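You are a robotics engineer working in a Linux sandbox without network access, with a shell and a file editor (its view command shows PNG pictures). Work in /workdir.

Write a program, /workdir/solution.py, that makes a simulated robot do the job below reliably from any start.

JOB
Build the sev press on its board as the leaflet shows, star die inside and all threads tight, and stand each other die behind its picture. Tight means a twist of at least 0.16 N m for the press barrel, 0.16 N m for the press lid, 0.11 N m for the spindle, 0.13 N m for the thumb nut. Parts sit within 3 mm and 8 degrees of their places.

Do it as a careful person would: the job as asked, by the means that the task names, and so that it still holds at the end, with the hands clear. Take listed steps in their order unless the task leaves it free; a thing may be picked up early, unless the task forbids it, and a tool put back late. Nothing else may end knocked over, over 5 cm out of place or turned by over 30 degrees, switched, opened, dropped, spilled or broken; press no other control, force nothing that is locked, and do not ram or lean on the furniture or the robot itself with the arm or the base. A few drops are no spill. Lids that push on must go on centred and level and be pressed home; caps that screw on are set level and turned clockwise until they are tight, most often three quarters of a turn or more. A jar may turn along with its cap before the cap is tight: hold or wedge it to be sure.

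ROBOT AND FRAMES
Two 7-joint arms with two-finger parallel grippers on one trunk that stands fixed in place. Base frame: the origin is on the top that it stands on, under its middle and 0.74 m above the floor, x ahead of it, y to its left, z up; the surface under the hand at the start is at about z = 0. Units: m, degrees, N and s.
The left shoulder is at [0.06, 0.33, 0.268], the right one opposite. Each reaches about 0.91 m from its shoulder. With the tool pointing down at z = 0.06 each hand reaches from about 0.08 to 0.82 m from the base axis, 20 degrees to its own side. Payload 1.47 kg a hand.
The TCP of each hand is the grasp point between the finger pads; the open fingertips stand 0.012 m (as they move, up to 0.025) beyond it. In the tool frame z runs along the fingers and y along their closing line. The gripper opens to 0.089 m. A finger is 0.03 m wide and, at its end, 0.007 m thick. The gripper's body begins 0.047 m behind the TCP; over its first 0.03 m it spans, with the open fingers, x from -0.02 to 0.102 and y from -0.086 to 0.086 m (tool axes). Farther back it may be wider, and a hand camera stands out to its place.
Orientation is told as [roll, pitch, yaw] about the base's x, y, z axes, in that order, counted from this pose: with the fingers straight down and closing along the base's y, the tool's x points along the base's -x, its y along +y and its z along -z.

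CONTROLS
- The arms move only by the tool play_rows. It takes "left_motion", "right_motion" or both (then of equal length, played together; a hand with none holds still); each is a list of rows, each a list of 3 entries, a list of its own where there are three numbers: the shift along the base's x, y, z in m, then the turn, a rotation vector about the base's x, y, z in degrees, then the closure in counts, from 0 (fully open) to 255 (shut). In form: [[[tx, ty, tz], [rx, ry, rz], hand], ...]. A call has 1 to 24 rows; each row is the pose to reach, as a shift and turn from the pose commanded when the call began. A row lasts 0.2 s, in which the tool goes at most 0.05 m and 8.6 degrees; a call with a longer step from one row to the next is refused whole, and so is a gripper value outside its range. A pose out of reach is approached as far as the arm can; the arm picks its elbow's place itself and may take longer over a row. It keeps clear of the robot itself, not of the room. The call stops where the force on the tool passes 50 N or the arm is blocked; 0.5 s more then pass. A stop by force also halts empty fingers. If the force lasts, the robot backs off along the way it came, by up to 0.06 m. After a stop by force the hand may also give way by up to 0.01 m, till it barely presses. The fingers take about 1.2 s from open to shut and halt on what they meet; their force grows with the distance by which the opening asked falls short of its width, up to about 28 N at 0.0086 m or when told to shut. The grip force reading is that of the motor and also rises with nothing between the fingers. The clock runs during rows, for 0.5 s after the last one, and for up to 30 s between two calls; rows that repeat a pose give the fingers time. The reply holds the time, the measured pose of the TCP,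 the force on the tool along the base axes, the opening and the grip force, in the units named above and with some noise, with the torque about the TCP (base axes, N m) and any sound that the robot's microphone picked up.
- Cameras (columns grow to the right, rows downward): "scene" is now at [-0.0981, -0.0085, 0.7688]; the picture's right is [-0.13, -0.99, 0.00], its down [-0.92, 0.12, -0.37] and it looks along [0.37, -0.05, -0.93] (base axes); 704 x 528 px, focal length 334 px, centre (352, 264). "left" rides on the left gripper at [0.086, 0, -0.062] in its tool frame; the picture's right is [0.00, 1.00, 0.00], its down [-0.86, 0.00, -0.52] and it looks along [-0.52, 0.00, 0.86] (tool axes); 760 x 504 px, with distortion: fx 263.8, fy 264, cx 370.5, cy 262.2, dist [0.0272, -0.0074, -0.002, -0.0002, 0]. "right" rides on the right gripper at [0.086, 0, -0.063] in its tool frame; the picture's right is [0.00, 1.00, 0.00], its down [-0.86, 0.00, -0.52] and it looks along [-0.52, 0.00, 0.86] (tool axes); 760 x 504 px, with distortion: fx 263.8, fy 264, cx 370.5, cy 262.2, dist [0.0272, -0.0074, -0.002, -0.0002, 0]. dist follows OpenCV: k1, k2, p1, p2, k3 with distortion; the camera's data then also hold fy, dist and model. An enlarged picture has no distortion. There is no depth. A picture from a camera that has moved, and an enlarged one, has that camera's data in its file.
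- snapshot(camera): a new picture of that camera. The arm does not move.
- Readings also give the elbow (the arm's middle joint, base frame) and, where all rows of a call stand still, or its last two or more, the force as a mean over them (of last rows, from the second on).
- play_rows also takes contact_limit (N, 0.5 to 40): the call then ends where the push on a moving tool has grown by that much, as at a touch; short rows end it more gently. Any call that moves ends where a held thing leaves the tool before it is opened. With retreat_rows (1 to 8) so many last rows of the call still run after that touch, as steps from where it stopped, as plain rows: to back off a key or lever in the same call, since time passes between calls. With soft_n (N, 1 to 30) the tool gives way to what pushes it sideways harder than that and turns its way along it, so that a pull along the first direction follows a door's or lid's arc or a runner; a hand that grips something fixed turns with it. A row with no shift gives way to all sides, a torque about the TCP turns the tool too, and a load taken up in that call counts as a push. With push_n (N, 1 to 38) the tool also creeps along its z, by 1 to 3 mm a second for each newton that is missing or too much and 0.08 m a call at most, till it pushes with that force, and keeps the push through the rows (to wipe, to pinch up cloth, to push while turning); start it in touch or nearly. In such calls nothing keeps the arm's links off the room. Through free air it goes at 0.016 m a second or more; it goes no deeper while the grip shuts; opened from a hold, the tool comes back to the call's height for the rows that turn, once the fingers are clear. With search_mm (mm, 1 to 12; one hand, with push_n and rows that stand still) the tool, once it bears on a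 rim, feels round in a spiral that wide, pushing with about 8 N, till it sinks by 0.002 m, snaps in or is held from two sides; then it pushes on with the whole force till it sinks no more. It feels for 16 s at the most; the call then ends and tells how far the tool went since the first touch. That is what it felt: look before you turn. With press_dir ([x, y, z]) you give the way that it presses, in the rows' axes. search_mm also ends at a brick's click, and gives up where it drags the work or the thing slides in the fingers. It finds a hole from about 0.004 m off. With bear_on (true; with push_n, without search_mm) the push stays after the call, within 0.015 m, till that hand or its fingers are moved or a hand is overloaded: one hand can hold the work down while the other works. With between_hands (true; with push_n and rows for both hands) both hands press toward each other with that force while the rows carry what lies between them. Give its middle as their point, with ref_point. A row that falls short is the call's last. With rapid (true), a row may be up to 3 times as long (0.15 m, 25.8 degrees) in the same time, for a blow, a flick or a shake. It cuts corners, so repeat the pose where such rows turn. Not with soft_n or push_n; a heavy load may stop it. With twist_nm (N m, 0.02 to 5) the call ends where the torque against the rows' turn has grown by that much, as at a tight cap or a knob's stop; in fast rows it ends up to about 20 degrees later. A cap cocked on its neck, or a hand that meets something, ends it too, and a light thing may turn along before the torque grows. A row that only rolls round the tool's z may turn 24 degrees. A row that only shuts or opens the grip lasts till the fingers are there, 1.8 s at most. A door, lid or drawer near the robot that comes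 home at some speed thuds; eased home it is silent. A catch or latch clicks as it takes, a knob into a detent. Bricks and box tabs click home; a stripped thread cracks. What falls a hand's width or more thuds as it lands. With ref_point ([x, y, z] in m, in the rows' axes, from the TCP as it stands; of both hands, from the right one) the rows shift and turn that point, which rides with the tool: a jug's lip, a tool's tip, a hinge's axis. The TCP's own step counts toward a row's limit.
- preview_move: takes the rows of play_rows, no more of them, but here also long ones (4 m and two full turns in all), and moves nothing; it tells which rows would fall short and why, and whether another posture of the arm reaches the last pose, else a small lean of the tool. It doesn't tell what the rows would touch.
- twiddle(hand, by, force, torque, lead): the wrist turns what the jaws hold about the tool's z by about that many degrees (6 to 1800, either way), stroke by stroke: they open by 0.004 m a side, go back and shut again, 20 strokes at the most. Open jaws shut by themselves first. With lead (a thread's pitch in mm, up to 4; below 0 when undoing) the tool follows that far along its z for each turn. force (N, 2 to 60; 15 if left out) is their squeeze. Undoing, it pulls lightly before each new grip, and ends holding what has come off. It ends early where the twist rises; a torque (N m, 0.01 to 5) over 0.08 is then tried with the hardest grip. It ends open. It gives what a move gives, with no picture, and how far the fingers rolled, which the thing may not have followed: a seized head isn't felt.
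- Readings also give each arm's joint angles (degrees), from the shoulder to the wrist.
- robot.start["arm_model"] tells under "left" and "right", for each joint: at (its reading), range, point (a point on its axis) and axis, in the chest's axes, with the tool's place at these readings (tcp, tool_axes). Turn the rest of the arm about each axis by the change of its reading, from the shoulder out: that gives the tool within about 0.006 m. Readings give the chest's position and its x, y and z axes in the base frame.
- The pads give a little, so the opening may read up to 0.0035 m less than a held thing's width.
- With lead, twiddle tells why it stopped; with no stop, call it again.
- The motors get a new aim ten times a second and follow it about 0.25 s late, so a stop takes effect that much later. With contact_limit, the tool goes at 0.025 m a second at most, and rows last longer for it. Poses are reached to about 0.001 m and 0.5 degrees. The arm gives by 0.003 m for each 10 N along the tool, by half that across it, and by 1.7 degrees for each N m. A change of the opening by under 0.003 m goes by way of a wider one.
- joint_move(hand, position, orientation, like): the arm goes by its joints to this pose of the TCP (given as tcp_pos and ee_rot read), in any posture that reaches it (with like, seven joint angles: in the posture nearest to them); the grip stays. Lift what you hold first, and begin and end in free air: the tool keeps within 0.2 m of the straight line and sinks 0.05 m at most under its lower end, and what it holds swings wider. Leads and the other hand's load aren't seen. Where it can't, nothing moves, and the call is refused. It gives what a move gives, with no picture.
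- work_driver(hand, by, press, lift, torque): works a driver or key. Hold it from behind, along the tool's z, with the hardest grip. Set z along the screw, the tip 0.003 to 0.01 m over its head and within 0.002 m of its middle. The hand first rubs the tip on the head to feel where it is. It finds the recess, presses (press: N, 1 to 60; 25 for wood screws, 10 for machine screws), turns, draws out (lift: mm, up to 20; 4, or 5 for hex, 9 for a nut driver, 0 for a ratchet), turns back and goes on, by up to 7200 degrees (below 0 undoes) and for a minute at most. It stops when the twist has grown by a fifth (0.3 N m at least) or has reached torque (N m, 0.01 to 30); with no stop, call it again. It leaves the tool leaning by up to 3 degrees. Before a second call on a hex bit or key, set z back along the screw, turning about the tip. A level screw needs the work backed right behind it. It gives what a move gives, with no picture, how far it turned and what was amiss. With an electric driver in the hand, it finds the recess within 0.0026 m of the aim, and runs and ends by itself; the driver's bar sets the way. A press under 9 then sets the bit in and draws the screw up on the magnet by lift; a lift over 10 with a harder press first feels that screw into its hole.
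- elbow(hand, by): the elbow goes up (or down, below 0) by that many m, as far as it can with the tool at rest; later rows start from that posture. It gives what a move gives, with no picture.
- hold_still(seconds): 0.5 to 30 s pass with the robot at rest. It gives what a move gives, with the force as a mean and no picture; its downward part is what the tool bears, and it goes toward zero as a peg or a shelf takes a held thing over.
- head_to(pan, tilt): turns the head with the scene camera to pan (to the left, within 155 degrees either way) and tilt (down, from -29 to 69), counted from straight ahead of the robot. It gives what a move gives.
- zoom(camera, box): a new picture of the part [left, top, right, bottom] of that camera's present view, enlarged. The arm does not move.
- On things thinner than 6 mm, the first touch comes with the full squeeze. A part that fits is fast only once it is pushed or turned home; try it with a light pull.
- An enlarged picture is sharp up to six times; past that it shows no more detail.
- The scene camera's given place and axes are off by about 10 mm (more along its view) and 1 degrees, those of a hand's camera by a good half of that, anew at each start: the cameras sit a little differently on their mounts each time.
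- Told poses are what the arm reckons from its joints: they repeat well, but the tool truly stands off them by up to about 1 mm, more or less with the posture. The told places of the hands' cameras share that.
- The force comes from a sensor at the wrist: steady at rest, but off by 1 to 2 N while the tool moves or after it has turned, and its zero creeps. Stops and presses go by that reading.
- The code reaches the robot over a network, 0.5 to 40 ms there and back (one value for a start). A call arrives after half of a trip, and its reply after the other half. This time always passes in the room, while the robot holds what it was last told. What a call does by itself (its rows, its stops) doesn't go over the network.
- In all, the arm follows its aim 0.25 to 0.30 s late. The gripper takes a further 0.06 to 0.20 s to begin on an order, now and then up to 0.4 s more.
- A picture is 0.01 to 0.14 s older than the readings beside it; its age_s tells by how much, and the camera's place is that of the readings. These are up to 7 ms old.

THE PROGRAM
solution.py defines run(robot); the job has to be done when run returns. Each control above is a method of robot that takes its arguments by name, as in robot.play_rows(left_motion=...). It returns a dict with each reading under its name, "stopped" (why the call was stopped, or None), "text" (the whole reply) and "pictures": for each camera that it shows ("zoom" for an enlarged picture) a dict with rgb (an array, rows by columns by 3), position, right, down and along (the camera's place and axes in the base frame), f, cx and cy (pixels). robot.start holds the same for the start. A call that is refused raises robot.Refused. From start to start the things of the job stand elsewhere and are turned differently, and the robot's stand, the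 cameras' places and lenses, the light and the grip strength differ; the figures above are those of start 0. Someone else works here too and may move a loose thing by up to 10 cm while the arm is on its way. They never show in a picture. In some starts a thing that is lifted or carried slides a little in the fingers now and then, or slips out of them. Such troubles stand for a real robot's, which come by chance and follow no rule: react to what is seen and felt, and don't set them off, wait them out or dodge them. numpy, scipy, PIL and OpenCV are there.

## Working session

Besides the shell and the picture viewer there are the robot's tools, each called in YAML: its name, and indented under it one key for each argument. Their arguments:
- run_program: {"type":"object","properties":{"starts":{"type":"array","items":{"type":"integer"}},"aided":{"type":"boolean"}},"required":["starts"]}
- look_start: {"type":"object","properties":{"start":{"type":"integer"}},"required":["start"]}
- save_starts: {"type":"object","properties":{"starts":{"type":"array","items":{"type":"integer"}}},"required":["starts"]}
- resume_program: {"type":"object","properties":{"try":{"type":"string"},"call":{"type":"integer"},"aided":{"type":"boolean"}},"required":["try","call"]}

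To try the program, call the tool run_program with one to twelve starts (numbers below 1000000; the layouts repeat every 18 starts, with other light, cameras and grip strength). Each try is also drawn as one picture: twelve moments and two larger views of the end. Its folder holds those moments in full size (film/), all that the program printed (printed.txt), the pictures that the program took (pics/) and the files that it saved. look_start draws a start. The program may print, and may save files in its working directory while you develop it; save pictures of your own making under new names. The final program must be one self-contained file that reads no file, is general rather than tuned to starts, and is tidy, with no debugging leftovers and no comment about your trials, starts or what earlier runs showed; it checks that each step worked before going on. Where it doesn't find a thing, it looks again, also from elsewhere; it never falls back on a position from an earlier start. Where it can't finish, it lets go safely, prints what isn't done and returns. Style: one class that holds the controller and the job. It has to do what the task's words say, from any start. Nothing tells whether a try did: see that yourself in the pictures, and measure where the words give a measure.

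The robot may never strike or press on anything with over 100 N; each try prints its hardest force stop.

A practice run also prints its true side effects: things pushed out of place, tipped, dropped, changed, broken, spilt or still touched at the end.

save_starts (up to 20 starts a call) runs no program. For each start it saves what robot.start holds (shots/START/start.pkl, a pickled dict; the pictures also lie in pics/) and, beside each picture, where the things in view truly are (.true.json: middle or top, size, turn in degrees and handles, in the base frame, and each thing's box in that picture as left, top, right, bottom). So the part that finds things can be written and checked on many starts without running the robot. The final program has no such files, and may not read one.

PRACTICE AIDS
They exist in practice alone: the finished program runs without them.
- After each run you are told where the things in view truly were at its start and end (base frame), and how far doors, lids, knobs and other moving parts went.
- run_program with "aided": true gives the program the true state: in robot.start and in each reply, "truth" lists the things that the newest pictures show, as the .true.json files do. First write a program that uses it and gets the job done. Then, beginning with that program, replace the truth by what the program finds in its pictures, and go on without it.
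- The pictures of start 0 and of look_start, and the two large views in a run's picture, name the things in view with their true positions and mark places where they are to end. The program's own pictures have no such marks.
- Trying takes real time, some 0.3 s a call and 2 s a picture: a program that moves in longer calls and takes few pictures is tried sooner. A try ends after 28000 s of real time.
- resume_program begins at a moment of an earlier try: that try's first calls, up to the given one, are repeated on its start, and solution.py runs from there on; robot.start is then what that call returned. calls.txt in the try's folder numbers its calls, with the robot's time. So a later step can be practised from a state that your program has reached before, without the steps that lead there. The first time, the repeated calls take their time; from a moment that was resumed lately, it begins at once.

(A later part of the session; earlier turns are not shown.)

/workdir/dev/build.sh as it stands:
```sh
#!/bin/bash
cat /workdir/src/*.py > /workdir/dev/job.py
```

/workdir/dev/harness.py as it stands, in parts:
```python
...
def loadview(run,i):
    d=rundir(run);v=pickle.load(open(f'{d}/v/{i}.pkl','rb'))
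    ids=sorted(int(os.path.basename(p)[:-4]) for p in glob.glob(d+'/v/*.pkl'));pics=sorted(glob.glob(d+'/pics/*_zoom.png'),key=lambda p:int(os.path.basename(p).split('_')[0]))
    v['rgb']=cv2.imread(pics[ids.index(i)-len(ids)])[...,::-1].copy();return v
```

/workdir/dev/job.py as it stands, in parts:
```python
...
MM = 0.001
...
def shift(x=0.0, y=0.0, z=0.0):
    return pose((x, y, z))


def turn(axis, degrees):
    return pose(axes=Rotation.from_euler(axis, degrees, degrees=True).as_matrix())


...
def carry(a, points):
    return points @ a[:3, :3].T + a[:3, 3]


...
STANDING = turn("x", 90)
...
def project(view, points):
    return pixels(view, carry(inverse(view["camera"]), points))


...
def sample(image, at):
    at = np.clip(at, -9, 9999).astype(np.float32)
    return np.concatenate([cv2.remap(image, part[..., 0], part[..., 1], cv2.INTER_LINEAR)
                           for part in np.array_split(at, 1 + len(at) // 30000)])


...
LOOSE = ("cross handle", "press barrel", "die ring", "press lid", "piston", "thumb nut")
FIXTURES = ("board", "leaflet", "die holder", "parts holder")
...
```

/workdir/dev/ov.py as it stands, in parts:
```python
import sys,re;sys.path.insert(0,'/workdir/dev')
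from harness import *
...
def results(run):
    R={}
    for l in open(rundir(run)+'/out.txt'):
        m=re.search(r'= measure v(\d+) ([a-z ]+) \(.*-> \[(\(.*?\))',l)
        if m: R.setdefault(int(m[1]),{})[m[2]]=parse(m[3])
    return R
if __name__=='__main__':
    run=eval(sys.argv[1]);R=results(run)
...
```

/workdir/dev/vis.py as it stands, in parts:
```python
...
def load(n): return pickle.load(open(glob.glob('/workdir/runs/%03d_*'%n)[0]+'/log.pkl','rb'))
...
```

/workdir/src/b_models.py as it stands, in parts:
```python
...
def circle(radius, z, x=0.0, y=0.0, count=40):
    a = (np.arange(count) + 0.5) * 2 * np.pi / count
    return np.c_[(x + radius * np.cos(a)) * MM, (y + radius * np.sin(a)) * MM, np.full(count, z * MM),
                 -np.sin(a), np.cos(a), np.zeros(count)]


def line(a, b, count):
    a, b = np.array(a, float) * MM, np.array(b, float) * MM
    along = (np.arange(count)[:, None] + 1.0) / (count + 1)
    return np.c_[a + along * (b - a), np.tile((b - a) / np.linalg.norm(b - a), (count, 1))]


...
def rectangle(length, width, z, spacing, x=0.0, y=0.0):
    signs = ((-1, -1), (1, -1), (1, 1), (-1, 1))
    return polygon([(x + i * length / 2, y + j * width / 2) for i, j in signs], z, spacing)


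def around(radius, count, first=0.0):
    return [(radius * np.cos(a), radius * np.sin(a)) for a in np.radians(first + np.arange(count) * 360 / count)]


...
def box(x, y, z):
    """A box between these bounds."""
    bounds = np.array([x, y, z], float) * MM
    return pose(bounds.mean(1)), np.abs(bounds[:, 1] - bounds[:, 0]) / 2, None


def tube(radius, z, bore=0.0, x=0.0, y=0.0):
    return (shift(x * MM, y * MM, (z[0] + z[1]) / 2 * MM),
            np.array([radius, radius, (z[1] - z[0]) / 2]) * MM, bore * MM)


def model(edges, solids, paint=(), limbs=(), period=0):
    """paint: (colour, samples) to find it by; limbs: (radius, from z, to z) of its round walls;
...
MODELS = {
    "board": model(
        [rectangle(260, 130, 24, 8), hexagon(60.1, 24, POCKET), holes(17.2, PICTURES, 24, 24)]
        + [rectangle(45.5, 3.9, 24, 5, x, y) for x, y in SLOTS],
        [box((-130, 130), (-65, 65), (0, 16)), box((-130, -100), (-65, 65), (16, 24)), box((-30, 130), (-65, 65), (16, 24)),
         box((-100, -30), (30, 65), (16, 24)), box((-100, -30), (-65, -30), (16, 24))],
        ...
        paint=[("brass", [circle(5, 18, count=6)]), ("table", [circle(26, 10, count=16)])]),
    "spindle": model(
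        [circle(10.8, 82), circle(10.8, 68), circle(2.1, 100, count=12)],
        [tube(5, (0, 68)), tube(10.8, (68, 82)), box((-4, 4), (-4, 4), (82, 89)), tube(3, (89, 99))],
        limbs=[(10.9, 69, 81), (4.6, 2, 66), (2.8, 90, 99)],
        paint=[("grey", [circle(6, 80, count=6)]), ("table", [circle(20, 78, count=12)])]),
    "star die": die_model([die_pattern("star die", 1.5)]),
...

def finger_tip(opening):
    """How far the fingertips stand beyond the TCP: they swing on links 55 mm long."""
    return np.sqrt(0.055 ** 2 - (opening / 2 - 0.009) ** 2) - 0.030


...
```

View /workdir/pics/o.png

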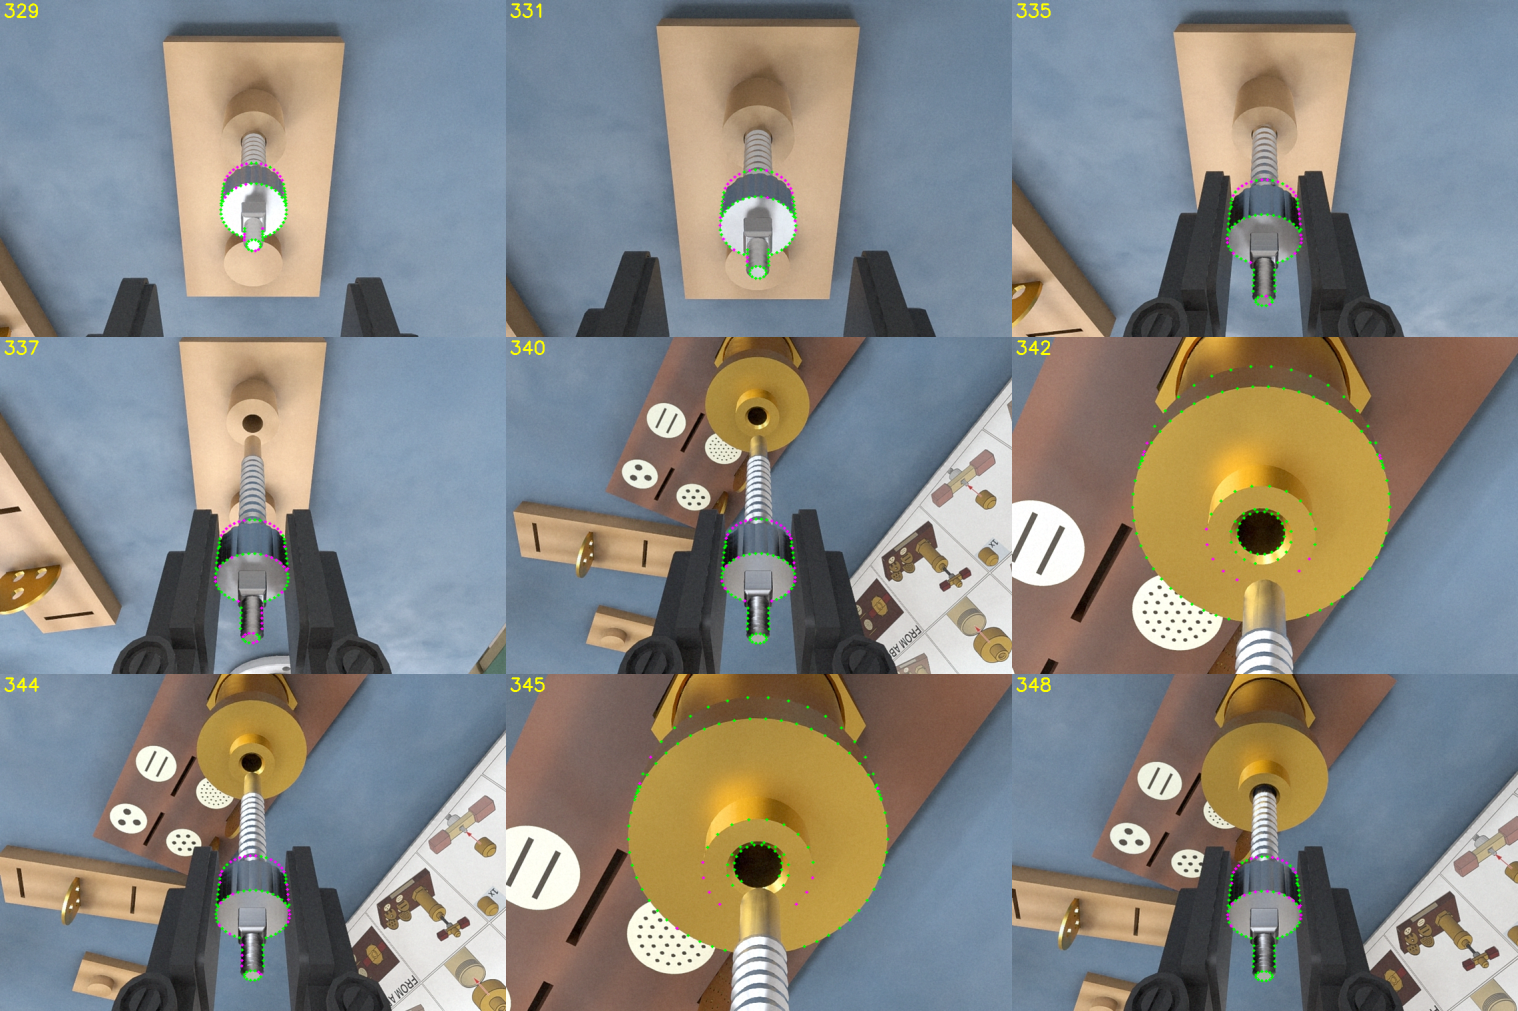

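```bash
cd /workdir; cat > dev/t4.py <<'E'
import sys;sys.path.insert(0,'/workdir/dev')
from ov import *
def side(v,at,half=16,z0=-4,z1=104,s=9):
    # picture rectified onto the vertical plane through the axis that faces the camera
    eye=v['camera'][:3,3];d=eye-at[:3,3];d-=at[:3,2]*(d@at[:3,2]);d/=np.linalg.norm(d);u=np.cross(at[:3,2],d)
    U,Z=np.meshgrid(np.arange(-half,half,1/s),np.arange(z1,z0,-1/s))
    P=at[:3,3]+U[...,None]*MM*u+Z[...,None]*MM*at[:3,2]
    im=sample(v['rgb'],project(v,P)).copy()
    for z in range(0,101,10): cv2.line(im,(0,int((z1-z)*s)),(14,int((z1-z)*s)),(255,0,0),1);cv2.putText(im,str(z),(16,int((z1-z)*s)+4),0,0.4,(255,0,0),1)
    for x in range(-15,16,5): cv2.line(im,(int((x+half)*s),0),(int((x+half)*s),10),(255,0,0),1)
    print(v['id'],'elev',np.degrees(np.arctan2(eye[2]-at[2,3]-0.05,np.hypot(*(eye-at[:3,3])[:2]))))
    return im
if __name__=='__main__':
    ims=[]
    for run,i in((14,335),(14,337),(14,344),(15,369),(15,415)):
        v=loadview(run,i);at=results(run)[i]['spindle'] if i not in(337,344) else v['tool']@v['held']['right'][1]
        ims.append(side(v,at))
    cv2.imwrite('pics/o.png',np.hstack(ims)[...,::-1])
E
python dev/t4.py
```

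```text
335 elev 49.78966754163995
337 elev 49.36764666903954
344 elev 50.059633562825496
369 elev 60.35189267551759
415 elev 61.95814957423706
```

View /workdir/pics/o.png

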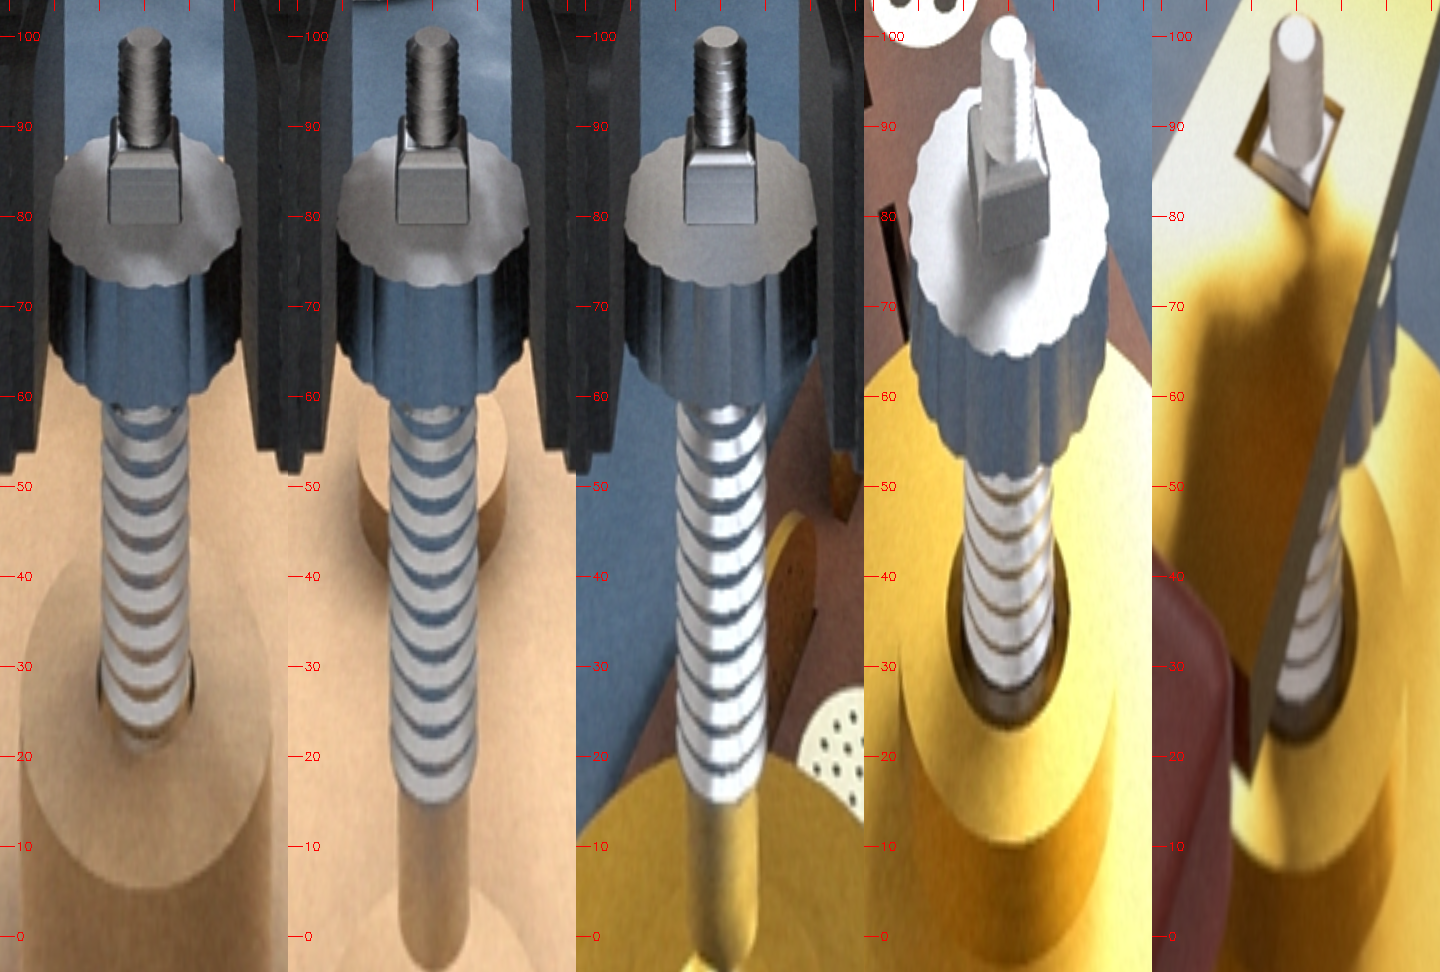

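```bash
cd /workdir; python - <<'E'
s=open('src/b_models.py').read()
a=s.index('    "spindle": model(');b=s.index('        paint=[("grey", [circle(6, 80')
s=s[:a]+'''    "spindle": model(
        [circle(10.6, 82), circle(10.6, 70), circle(2.2, 100, count=12), circle(2.6, 0, count=16), circle(4.8, 22, count=12)],
        [tube(2.6, (0, 1.4)), tube(3.9, (1.4, 22)), tube(4.8, (22, 70)), tube(10.6, (70, 82)), box((-4, 4), (-4, 4), (82, 88)),
         tube(2.9, (88, 99))], limbs=[(10.7, 71, 81), (4.85, 24, 68), (3.9, 3, 20), (2.9, 90, 99)],
'''+s[b:]
s=s.replace('''

def finger_tip''','''SQUARE = model([rectangle(8, 8, 82, 1), rectangle(8, 8, 88, 1), rectangle(6.2, 6.2, 89, 1.5)]
               + [line((x, y, 82), (x, y, 88), 6) for x, y in around(5.6, 4, 45)], MODELS["spindle"]["solids"][3:], period=90)


def finger_tip''',1)
open('src/b_models.py','w').write(s)
E
bash dev/build.sh; python dev/ov.py '(13,15)' 137 141 143 146 149 150 153 174 178
```

```text
(no output)
```

View /workdir/pics/o.png

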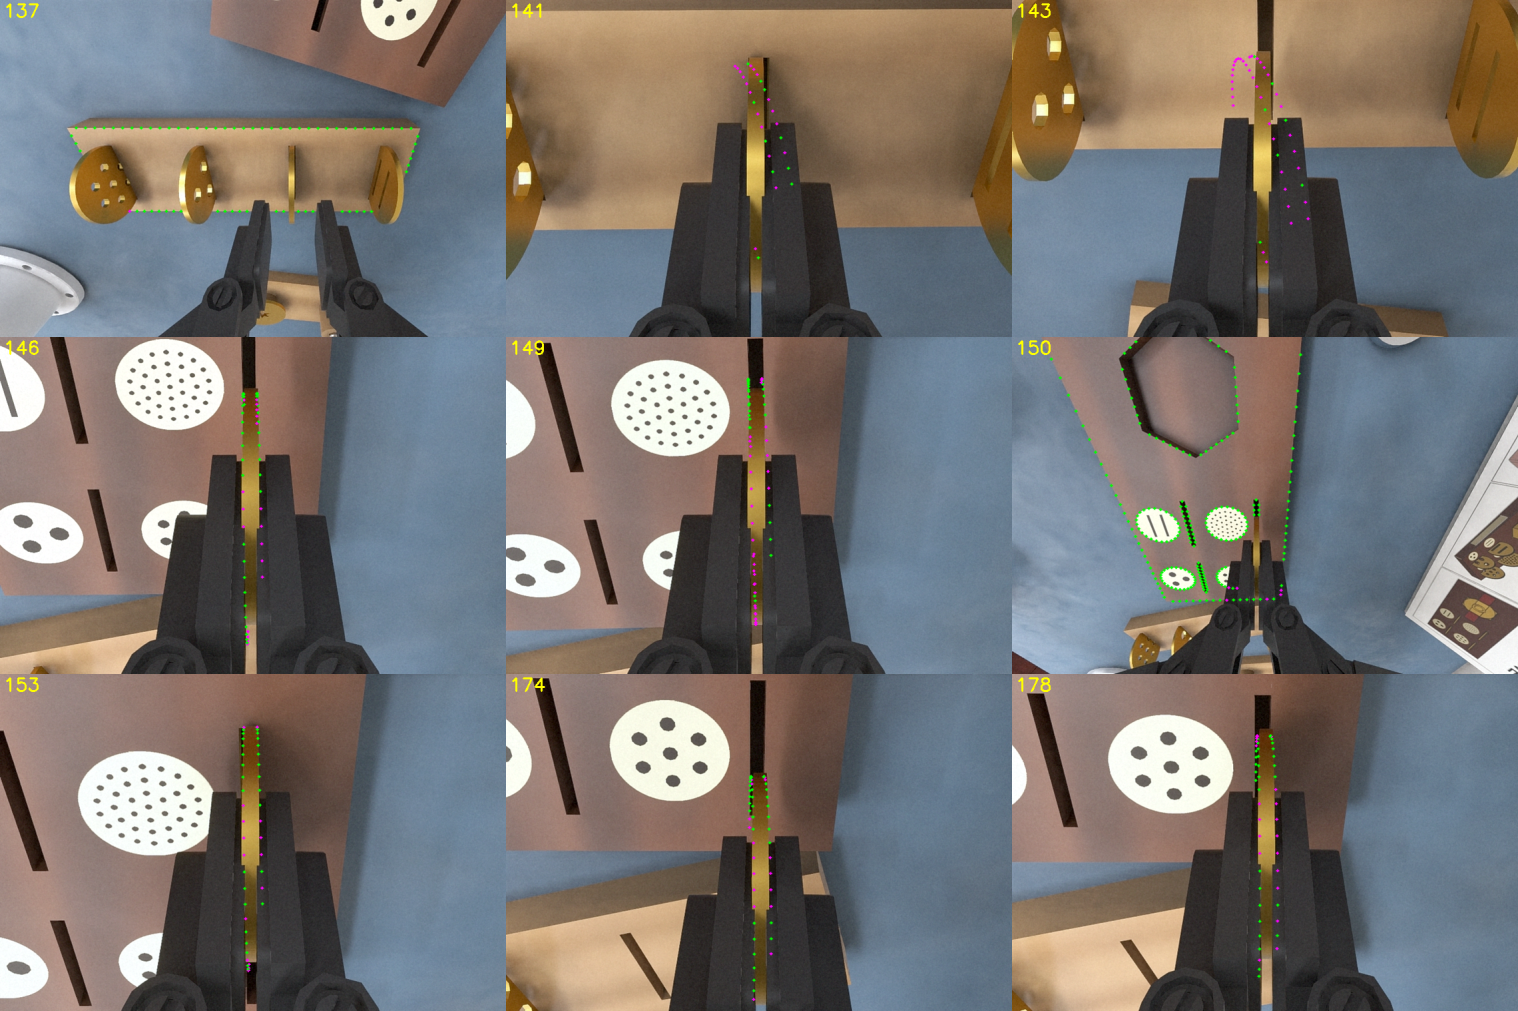

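```bash
cd /workdir; cat > dev/layouts.py <<'E'
import sys,json,glob;sys.path.insert(0,'/workdir/dev')
from harness import *
NM={'press board':'board','sev press leaflet':'leaflet'}
def layout(k):
    T={}
    for f in glob.glob(f'/workdir/shots/{k}/pics/*.true.json'):
        j=json.load(open(f));j=j if isinstance(j,list) else j.get('things',j.get('truth'))
        for t in j: T[NM.get(t['name'],t['name'])]=t
    th={n:shift(*t['centre'][:2])@turn('z',t['yaw']) for n,t in T.items() if n in FIXTURES+LOOSE}
    if 'die holder' in th:
        for n,y in zip(('coarse die','three hole die','fine die','ribbon die'),(-90,-30,30,90)): th[n]=th['die holder']@shift(0,y*MM,0.0294)@STANDING
    if 'parts holder' in th:
        th['star die']=th['parts holder']@shift(0,-.04,.0255);th['spindle']=th['parts holder']@shift(0,.04,.012)
    return th
if __name__=='__main__':
    for k in range(18):
        th=layout(k);out=[]
        for n,at in th.items():
            if n in FIXTURES: continue
            r=[np.hypot(at[0,3]-.06,at[1,3]-y) for y in(.33,-.33)]
            if min(r)<0.215 or at[0,3]<0.16: out.append('%s(%d,%d r%d/%d)'%(n.split()[-1] if 'die' not in n[-3:] else n.split()[0],*(at[:2,3]*1000),*(np.array(r)*1000)))
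        p=carry(th['board'],np.array([-.065,0,0]))
        print(k,'pocket(%d,%d)'%tuple(p[:2]*1000),*out,'MISSING' if len(th)<16 else '',[n for n in FIXTURES+LOOSE if n not in th] or '')
    st=pickle.load(open('/workdir/shots/0/start.pkl','rb'));print(st['arm_model']['left']['range'])
E
python dev/layouts.py
```

```text
0 pocket(191,-30) handle(134,84 r256/420) lid(37,183 r148/513) coarse(181,-310 r651/122) three(241,-310 r665/182)  
1 pocket(302,125) barrel(143,224 r134/560)  
2 pocket(335,72) piston(147,216 r143/552) nut(257,253 r211/615) coarse(230,-263 r617/183) star(260,-363 r721/202)  
3 pocket(354,-62) barrel(133,91 r249/427) lid(225,246 r185/599) coarse(182,-333 r675/122) three(242,-328 r683/182) star(178,-473 r812/186)  
4 pocket(313,129) barrel(268,340 r208/701) nut(204,335 r144/680)  
5 pocket(371,-132) ring(137,146 r199/482) barrel(97,16 r316/347)  
6 pocket(221,34) barrel(167,222 r152/562) lid(189,448 r174/788) nut(189,289 r135/632) coarse(198,-222 r569/175) star(198,-328 r672/138)  
7 pocket(330,37) coarse(216,-254 r605/173) star(238,-379 r731/185)  
8 pocket(353,-90) ring(120,198 r144/531)  
9 pocket(338,135) piston(206,202 r194/551) handle(270,328 r210/690) star(237,-319 r672/177)  
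10 pocket(263,-24) piston(122,-79 r413/258) lid(228,212 r205/567) coarse(180,-287 r628/127) three(240,-290 r646/184) star(247,-427 r780/211)  
11 pocket(314,141) star(227,-274 r627/176)  
12 pocket(337,37) lid(159,197 r165/536)  
13 pocket(304,-27) ring(152,213 r148/550) coarse(204,-291 r637/149) three(264,-294 r656/207)  
14 pocket(258,-72) piston(176,165 r201/508) coarse(157,-200 r539/162) three(217,-203 r556/201)  
15 pocket(329,168) barrel(266,323 r206/684) nut(181,173 r198/517)  
16 pocket(313,-54) barrel(155,192 r167/530) lid(158,73 r275/414)  
17 pocket(238,82) ring(2,126 r212/459) lid(174,251 r138/592) nut(234,347 r174/699) coarse(186,-197 r542/183)  
[[-175.0, 175.0], [-116.0, 118.0], [-175.0, 175.0], [-3.0, 181.0], [-175.0, 175.0], [-95.0, 178.0], [-175.0, 175.0]]
```

```bash
cd /workdir; ls; wc -l src/*; cat src/a_geometry.py src/b_models.py
```

```text
dev
pics
runs
shots
solution.py
src
start0
   74 src/a_geometry.py
  210 src/b_models.py
  239 src/c_vision.py
   61 src/d_arm.py
  352 src/e_controller.py
  112 src/f_job.py
 1048 total
"""Builds the sev press on its board, as its leaflet shows, with two arms.

Every thing of the job has a small model (edges, solids, colours). The models are found in the
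pictures by colour and then fitted to the edges. The cameras are calibrated on the board. Each part
is measured where it stands, again in the fingers, and once more where it was put.

Poses are 4 x 4 matrices in the base frame, in metres; the models are written in millimetres.
"""
import itertools

import cv2
import numpy as np
from scipy.optimize import least_squares, linear_sum_assignment
from scipy.spatial.transform import Rotation

MM = 0.001
UP = np.array([0.0, 0.0, 1.0])


# ---------------------------------------------------------------- poses

def pose(place=(0, 0, 0), axes=np.eye(3)):
    result = np.eye(4)
    result[:3, :3], result[:3, 3] = axes, place
    return result


def shift(x=0.0, y=0.0, z=0.0):
    return pose((x, y, z))


def turn(axis, degrees):
    return pose(axes=Rotation.from_euler(axis, degrees, degrees=True).as_matrix())


def inverse(a):
    return pose(-a[:3, :3].T @ a[:3, 3], a[:3, :3].T)


def carry(a, points):
    return points @ a[:3, :3].T + a[:3, 3]


def nudged(a, step):
    """The pose shifted by step[:3] and turned about its own origin by step[3:] (radians)."""
    return pose(a[:3, 3] + step[:3], Rotation.from_rotvec(step[3:]).as_matrix() @ a[:3, :3])


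def step_between(a, b):
    """The step that nudges pose a to pose b."""
    return np.r_[b[:3, 3] - a[:3, 3], Rotation.from_matrix(b[:3, :3] @ a[:3, :3].T).as_rotvec()]


def wrap(degrees, period=360):
    return (degrees + period / 2) % period - period / 2


def yaw_of(a):
    return np.degrees(np.arctan2(a[1, 0], a[0, 0]))


def angle_between(a, b):
    return np.degrees(np.arccos(np.clip(a @ b, -1, 1)))


def pointing_down(place, yaw):
    """The tool's pose with its fingers straight down."""
    return pose(place) @ turn("z", yaw) @ turn("y", 180)


def tool_yaw(a):
    return wrap(yaw_of(a) + 180)


# ---------------------------------------------------------------- models
# An edge is an array of samples (point, tangent). A solid is (pose, half sizes, bore), a box where
# the bore is None and else a cylinder or tube about its z.

def circle(radius, z, x=0.0, y=0.0, count=40):
    a = (np.arange(count) + 0.5) * 2 * np.pi / count
    return np.c_[(x + radius * np.cos(a)) * MM, (y + radius * np.sin(a)) * MM, np.full(count, z * MM),
                 -np.sin(a), np.cos(a), np.zeros(count)]


def line(a, b, count):
    a, b = np.array(a, float) * MM, np.array(b, float) * MM
    along = (np.arange(count)[:, None] + 1.0) / (count + 1)
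    return np.c_[a + along * (b - a), np.tile((b - a) / np.linalg.norm(b - a), (count, 1))]


def polygon(corners, z, spacing):
    corners = [np.r_[c, z] for c in corners]
    return np.vstack([line(a, b, max(1, round(np.linalg.norm(b - a) / spacing)))
                      for a, b in zip(corners, corners[1:] + corners[:1])])


def rectangle(length, width, z, spacing, x=0.0, y=0.0):
    signs = ((-1, -1), (1, -1), (1, 1), (-1, 1))
    return polygon([(x + i * length / 2, y + j * width / 2) for i, j in signs], z, spacing)


def around(radius, count, first=0.0):
    return [(radius * np.cos(a), radius * np.sin(a)) for a in np.radians(first + np.arange(count) * 360 / count)]


def hexagon(across, z, x=0.0):
    return polygon([(x + i, j) for i, j in around(across / np.sqrt(3), 6)], z, 5)


def moved(a, edges):
    return np.c_[carry(a, edges[:, :3]), edges[:, 3:] @ a[:3, :3].T]


def box(x, y, z):
    """A box between these bounds."""
    bounds = np.array([x, y, z], float) * MM
    return pose(bounds.mean(1)), np.abs(bounds[:, 1] - bounds[:, 0]) / 2, None


def tube(radius, z, bore=0.0, x=0.0, y=0.0):
    return (shift(x * MM, y * MM, (z[0] + z[1]) / 2 * MM),
            np.array([radius, radius, (z[1] - z[0]) / 2]) * MM, bore * MM)


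def model(edges, solids, paint=(), limbs=(), period=0):
    """paint: (colour, samples) to find it by; limbs: (radius, from z, to z) of its round walls;
    period: the turn about z after which it looks the same, 0 if it is round."""
    skin = np.vstack([skin_of(solid) for solid in solids])
    middle = (skin.min(0) + skin.max(0)) / 2
    return dict(edges=np.vstack(edges), solids=solids, limbs=limbs, period=period, skin=skin, middle=middle,
                paint=[(colour, np.vstack(samples)[:, :3]) for colour, samples in paint],
                radius=np.linalg.norm(skin - middle, axis=1).max())


def skin_of(solid, spacing=0.012):
    """Points spread over a solid's outside."""
    at, half, bore = solid
    grid = [np.linspace(-h, h, 2 + int(2 * h / spacing)) for h in half]
    if bore is None:
        points = np.array(list(itertools.product(*grid)))
        points = points[(np.abs(points) > half - 1e-9).any(1)]
    else:
        points = np.array([(x, y, z) for x, y in around(half[0], 12) for z in grid[2]])
    return carry(at, points)


def distance(solids, points):
    """How far points are outside the nearest of these solids; below 0 within one."""
    nearest = np.full(points.shape[:-1], np.inf)
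    for at, half, bore in solids:
        local = (points - at[:3, 3]) @ at[:3, :3]
        if bore is None:
            out = np.abs(local) - half
        else:
            r = np.hypot(local[..., 0], local[..., 1])
            out = np.stack([np.maximum(r - half[0], bore - r if bore else -1), np.abs(local[..., 2]) - half[2]], -1)
        nearest = np.minimum(nearest, np.linalg.norm(np.maximum(out, 0), axis=-1) + np.minimum(out.max(-1), 0))
    return nearest


def placed(at, solids):
    return [(at @ a, half, bore) for a, half, bore in solids]


def holes(radius, middles, z, count):
    return np.vstack([circle(radius, z, x, y, count) for x, y in middles])


def die_pattern(name, z):
    """The outlines of a die's holes on its face at z; y is up when it stands."""
    if name == "three hole die":
        return holes(4.5, around(11, 3, 90), z, 16)
    if name == "coarse die":
        return holes(3, [(0, 0)] + around(13, 6), z, 10)
    if name == "fine die":
        return holes(1.1, [(0, 0)] + around(6, 6) + around(11.5, 12) + around(17.2, 18), z, 4)
    if name == "ribbon die":
        return np.vstack([rectangle(30, 2.4, z, 2.5, y=y) for y in (-7, 7)])
    return polygon([c for pair in zip(around(9, 6), around(4, 6, 30)) for c in pair], z, 2.5)


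def die_model(pattern=()):
    return model([circle(25.4, -1.5, count=56), circle(25.4, 1.5, count=56), *pattern], [tube(25.4, (-1.5, 1.5))],
                 paint=[("warm", [circle(20, 0, count=12)]), ("table", [circle(33, 0, count=12)])],
                 period=60 if pattern else 0)


def leaflet_model():
    lean = shift(y=-0.0965) @ turn("x", 63)
    margins = [line((-200, 4, 0), (200, 4, 0), 14)] + [line((x, 0, 0), (x, 280, 0), 6) for x in (-204, 204)]
    beside = [line((-200, -112, 0), (200, -112, 0), 14)] + [line((x, -100, 0), (x, -70, 40), 4) for x in (-226, 226)]
    behind = [box((-210, 210), (-90 + z / 2, 96), (0, z)) for z in range(30, 266, 45)]
    return model([moved(lean, rectangle(420, 297, 0, 12, y=148.5))],
                 placed(lean, [box((-210, 210), (0, 297), (-4, 0))]) + behind,
                 paint=[("grey", [moved(lean, m) for m in margins]), ("table", beside)], period=360)


SPARE_DIES = ("fine die", "coarse die", "ribbon die", "three hole die")
PICTURES = [(x, y) for y in (14.9, -42.1) for x in (25, 92)]
SLOTS = [(x, y + 25.1) for x, y in PICTURES]
POCKET = -65
STANDING = turn("x", 90)

MODELS = {
    "board": model(
        [rectangle(260, 130, 24, 8), hexagon(60.1, 24, POCKET), holes(17.2, PICTURES, 24, 24)]
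        + [rectangle(45.5, 3.9, 24, 5, x, y) for x, y in SLOTS],
        [box((-130, 130), (-65, 65), (0, 16)), box((-130, -100), (-65, 65), (16, 24)), box((-30, 130), (-65, 65), (16, 24)),
         box((-100, -30), (30, 65), (16, 24)), box((-100, -30), (-65, -30), (16, 24))],
        paint=[("warm", [rectangle(236, 106, 24, 35)]), ("bright", [holes(9, PICTURES, 24, 4)]),
               ("table", [rectangle(300, 170, 15, 45)])], period=360),
    "leaflet": leaflet_model(),
    "die holder": model(
        [rectangle(70, 220, 18, 6)], [box((-35, 35), (-110, 110), (0, 18))],
        paint=[("warm", [rectangle(54, 204, 18, 25)]), ("table", [rectangle(104, 254, 12, 30)])], period=180),
    "parts holder": model(
        [rectangle(80, 150, 12, 5), circle(12, 40, y=40, count=16)],
        [box((-40, 40), (-75, 75), (0, 12)), tube(12, (12, 40), y=40), tube(15, (12, 24), y=-40)],
        paint=[("warm", [rectangle(64, 134, 12, 20)]), ("brass", [circle(17, 26, y=-40, count=8)]),
               ("table", [rectangle(110, 180, 8, 25)])], period=360),
    "cross handle": model(
        [rectangle(52.2, 22.2, 11.8, 3), rectangle(8.9, 8.9, 11.8, 1.5)]
        + [line((-26, y, 3.8), (26, y, 3.8), 10) for y in (-11.1, 11.1)]
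        + [rectangle(35, 21, z, 6, x) for x in (-44, 44) for z in (0.6, 15.4)],
        [box((-26, 26), (-11, 11), (4, 11.7)), box((-61.5, -26.5), (-10.5, 10.5), (0.6, 15.4)),
         box((26.5, 61.5), (-10.5, 10.5), (0.6, 15.4))],
        paint=[("red", [rectangle(24, 8, 12, 12, x) for x in (-44, 44)]), ("brass", [rectangle(40, 14, 11, 14)]),
               ("table", [rectangle(144, 46, 8, 20)])], period=180),
    "press barrel": model(
        [circle(22.8, 93.6, count=56), circle(25, 95, count=40), circle(25.8, 1, count=40)],
        [tube(25.7, (1, 93.6), 22.9)], limbs=[(25.9, 14, 82)],
        paint=[("warm", [circle(24, 94, count=12)]), ("warm", [line((0, 0, 0), (0, 0, 70), 6)]),
               ("table", [circle(38, 90, count=16), circle(38, 5, count=16)])]),
    "die ring": model(
        [hexagon(59, 20), hexagon(59, 0), circle(27.5, 20), circle(21, 3)],
        [tube(29.5, (0, 20), 27.3), tube(29.5, (0, 3), 21)],
        paint=[("warm", [circle(28.5, 18, count=12)]), ("table", [circle(6, 8, count=4)]),
               ("table", [circle(46, 10, count=16)])], period=60),
    "press lid": model(
        [circle(30, 15.7, count=56), circle(30, 0), circle(12.2, 27.8, count=20), circle(6.8, 27.8, count=16),
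         circle(5.3, 26, count=20)],
        [tube(30, (0, 15.7)), tube(12.2, (15.7, 26), 5.3), tube(12.2, (26, 27.8), 6.8)], limbs=[(30, 2, 14)],
        paint=[("warm", [circle(24, 14, count=12), circle(14, 16, count=8)]), ("brass", [circle(20, 16, count=8)]),
               ("table", [circle(42, 9, count=16)])]),
    "piston": model(
        [circle(22.1, 7.8, count=56), circle(22.1, 0, count=24), circle(6, 73, count=16), circle(7, 71.9, count=16)],
        [tube(22.1, (0, 7.8)), tube(7, (7.8, 71.9))], limbs=[(7, 12, 68)],
        paint=[("grey", [circle(15, 8, count=12)]), ("table", [circle(32, 5, count=16)])]),
    "thumb nut": model(
        [circle(12.5, 15.6), circle(8, 19.6, count=24), circle(12.5, 0)],
        [tube(12.5, (0, 15.6)), tube(8, (15.6, 19.6))], limbs=[(12.5, 2, 14)],
        paint=[("brass", [circle(5, 18, count=6)]), ("table", [circle(26, 10, count=16)])]),
    "spindle": model(
        [circle(10.6, 82), circle(10.6, 70), circle(2.2, 100, count=12), circle(2.6, 0, count=16), circle(4.8, 22, count=12)],
        [tube(2.6, (0, 1.4)), tube(3.9, (1.4, 22)), tube(4.8, (22, 70)), tube(10.6, (70, 82)), box((-4, 4), (-4, 4), (82, 88)),
         tube(2.9, (88, 99))], limbs=[(10.7, 71, 81), (4.85, 24, 68), (3.9, 3, 20), (2.9, 90, 99)],
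        paint=[("grey", [circle(6, 80, count=6)]), ("table", [circle(20, 78, count=12)])]),
    "star die": die_model([die_pattern("star die", 1.5)]),
    **{name: die_model() for name in SPARE_DIES},
}
SQUARE = model([rectangle(8, 8, 82, 1), rectangle(8, 8, 88, 1), rectangle(6.2, 6.2, 89, 1.5)]
               + [line((x, y, 82), (x, y, 88), 6) for x, y in around(5.6, 4, 45)], MODELS["spindle"]["solids"][3:], period=90)


def finger_tip(opening):
    """How far the fingertips stand beyond the TCP: they swing on links 55 mm long."""
    return np.sqrt(0.055 ** 2 - (opening / 2 - 0.009) ** 2) - 0.030


def hand_solids(opening):
    """The gripper and its camera in the tool's frame."""
    tip, y = finger_tip(opening) / MM, opening / 2 / MM
    solids = [box((-20, 20), (-62 - y * 0.54, 62 + y * 0.54), (-77, -42)), box((-42, 42), (-60, 60), (-170, -60))]
    for side in (-1, 1):
        solids += [box((-15, 15), (side * y, side * (y + 7)), (tip - 18, tip)),
                   box((-15, 15), (side * y, side * (y + 13)), (tip - 42, tip - 18)),
                   box((-18, 18), (side * y, side * (y + 22)), (tip - 56, tip - 42)),
                   box((-18, 18), (side * y, side * (y + 38)), (tip - 72, tip - 56))]
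    return solids


CAMERA_SOLID = box((40, 102), (-25, 25), (-110, -47))
```

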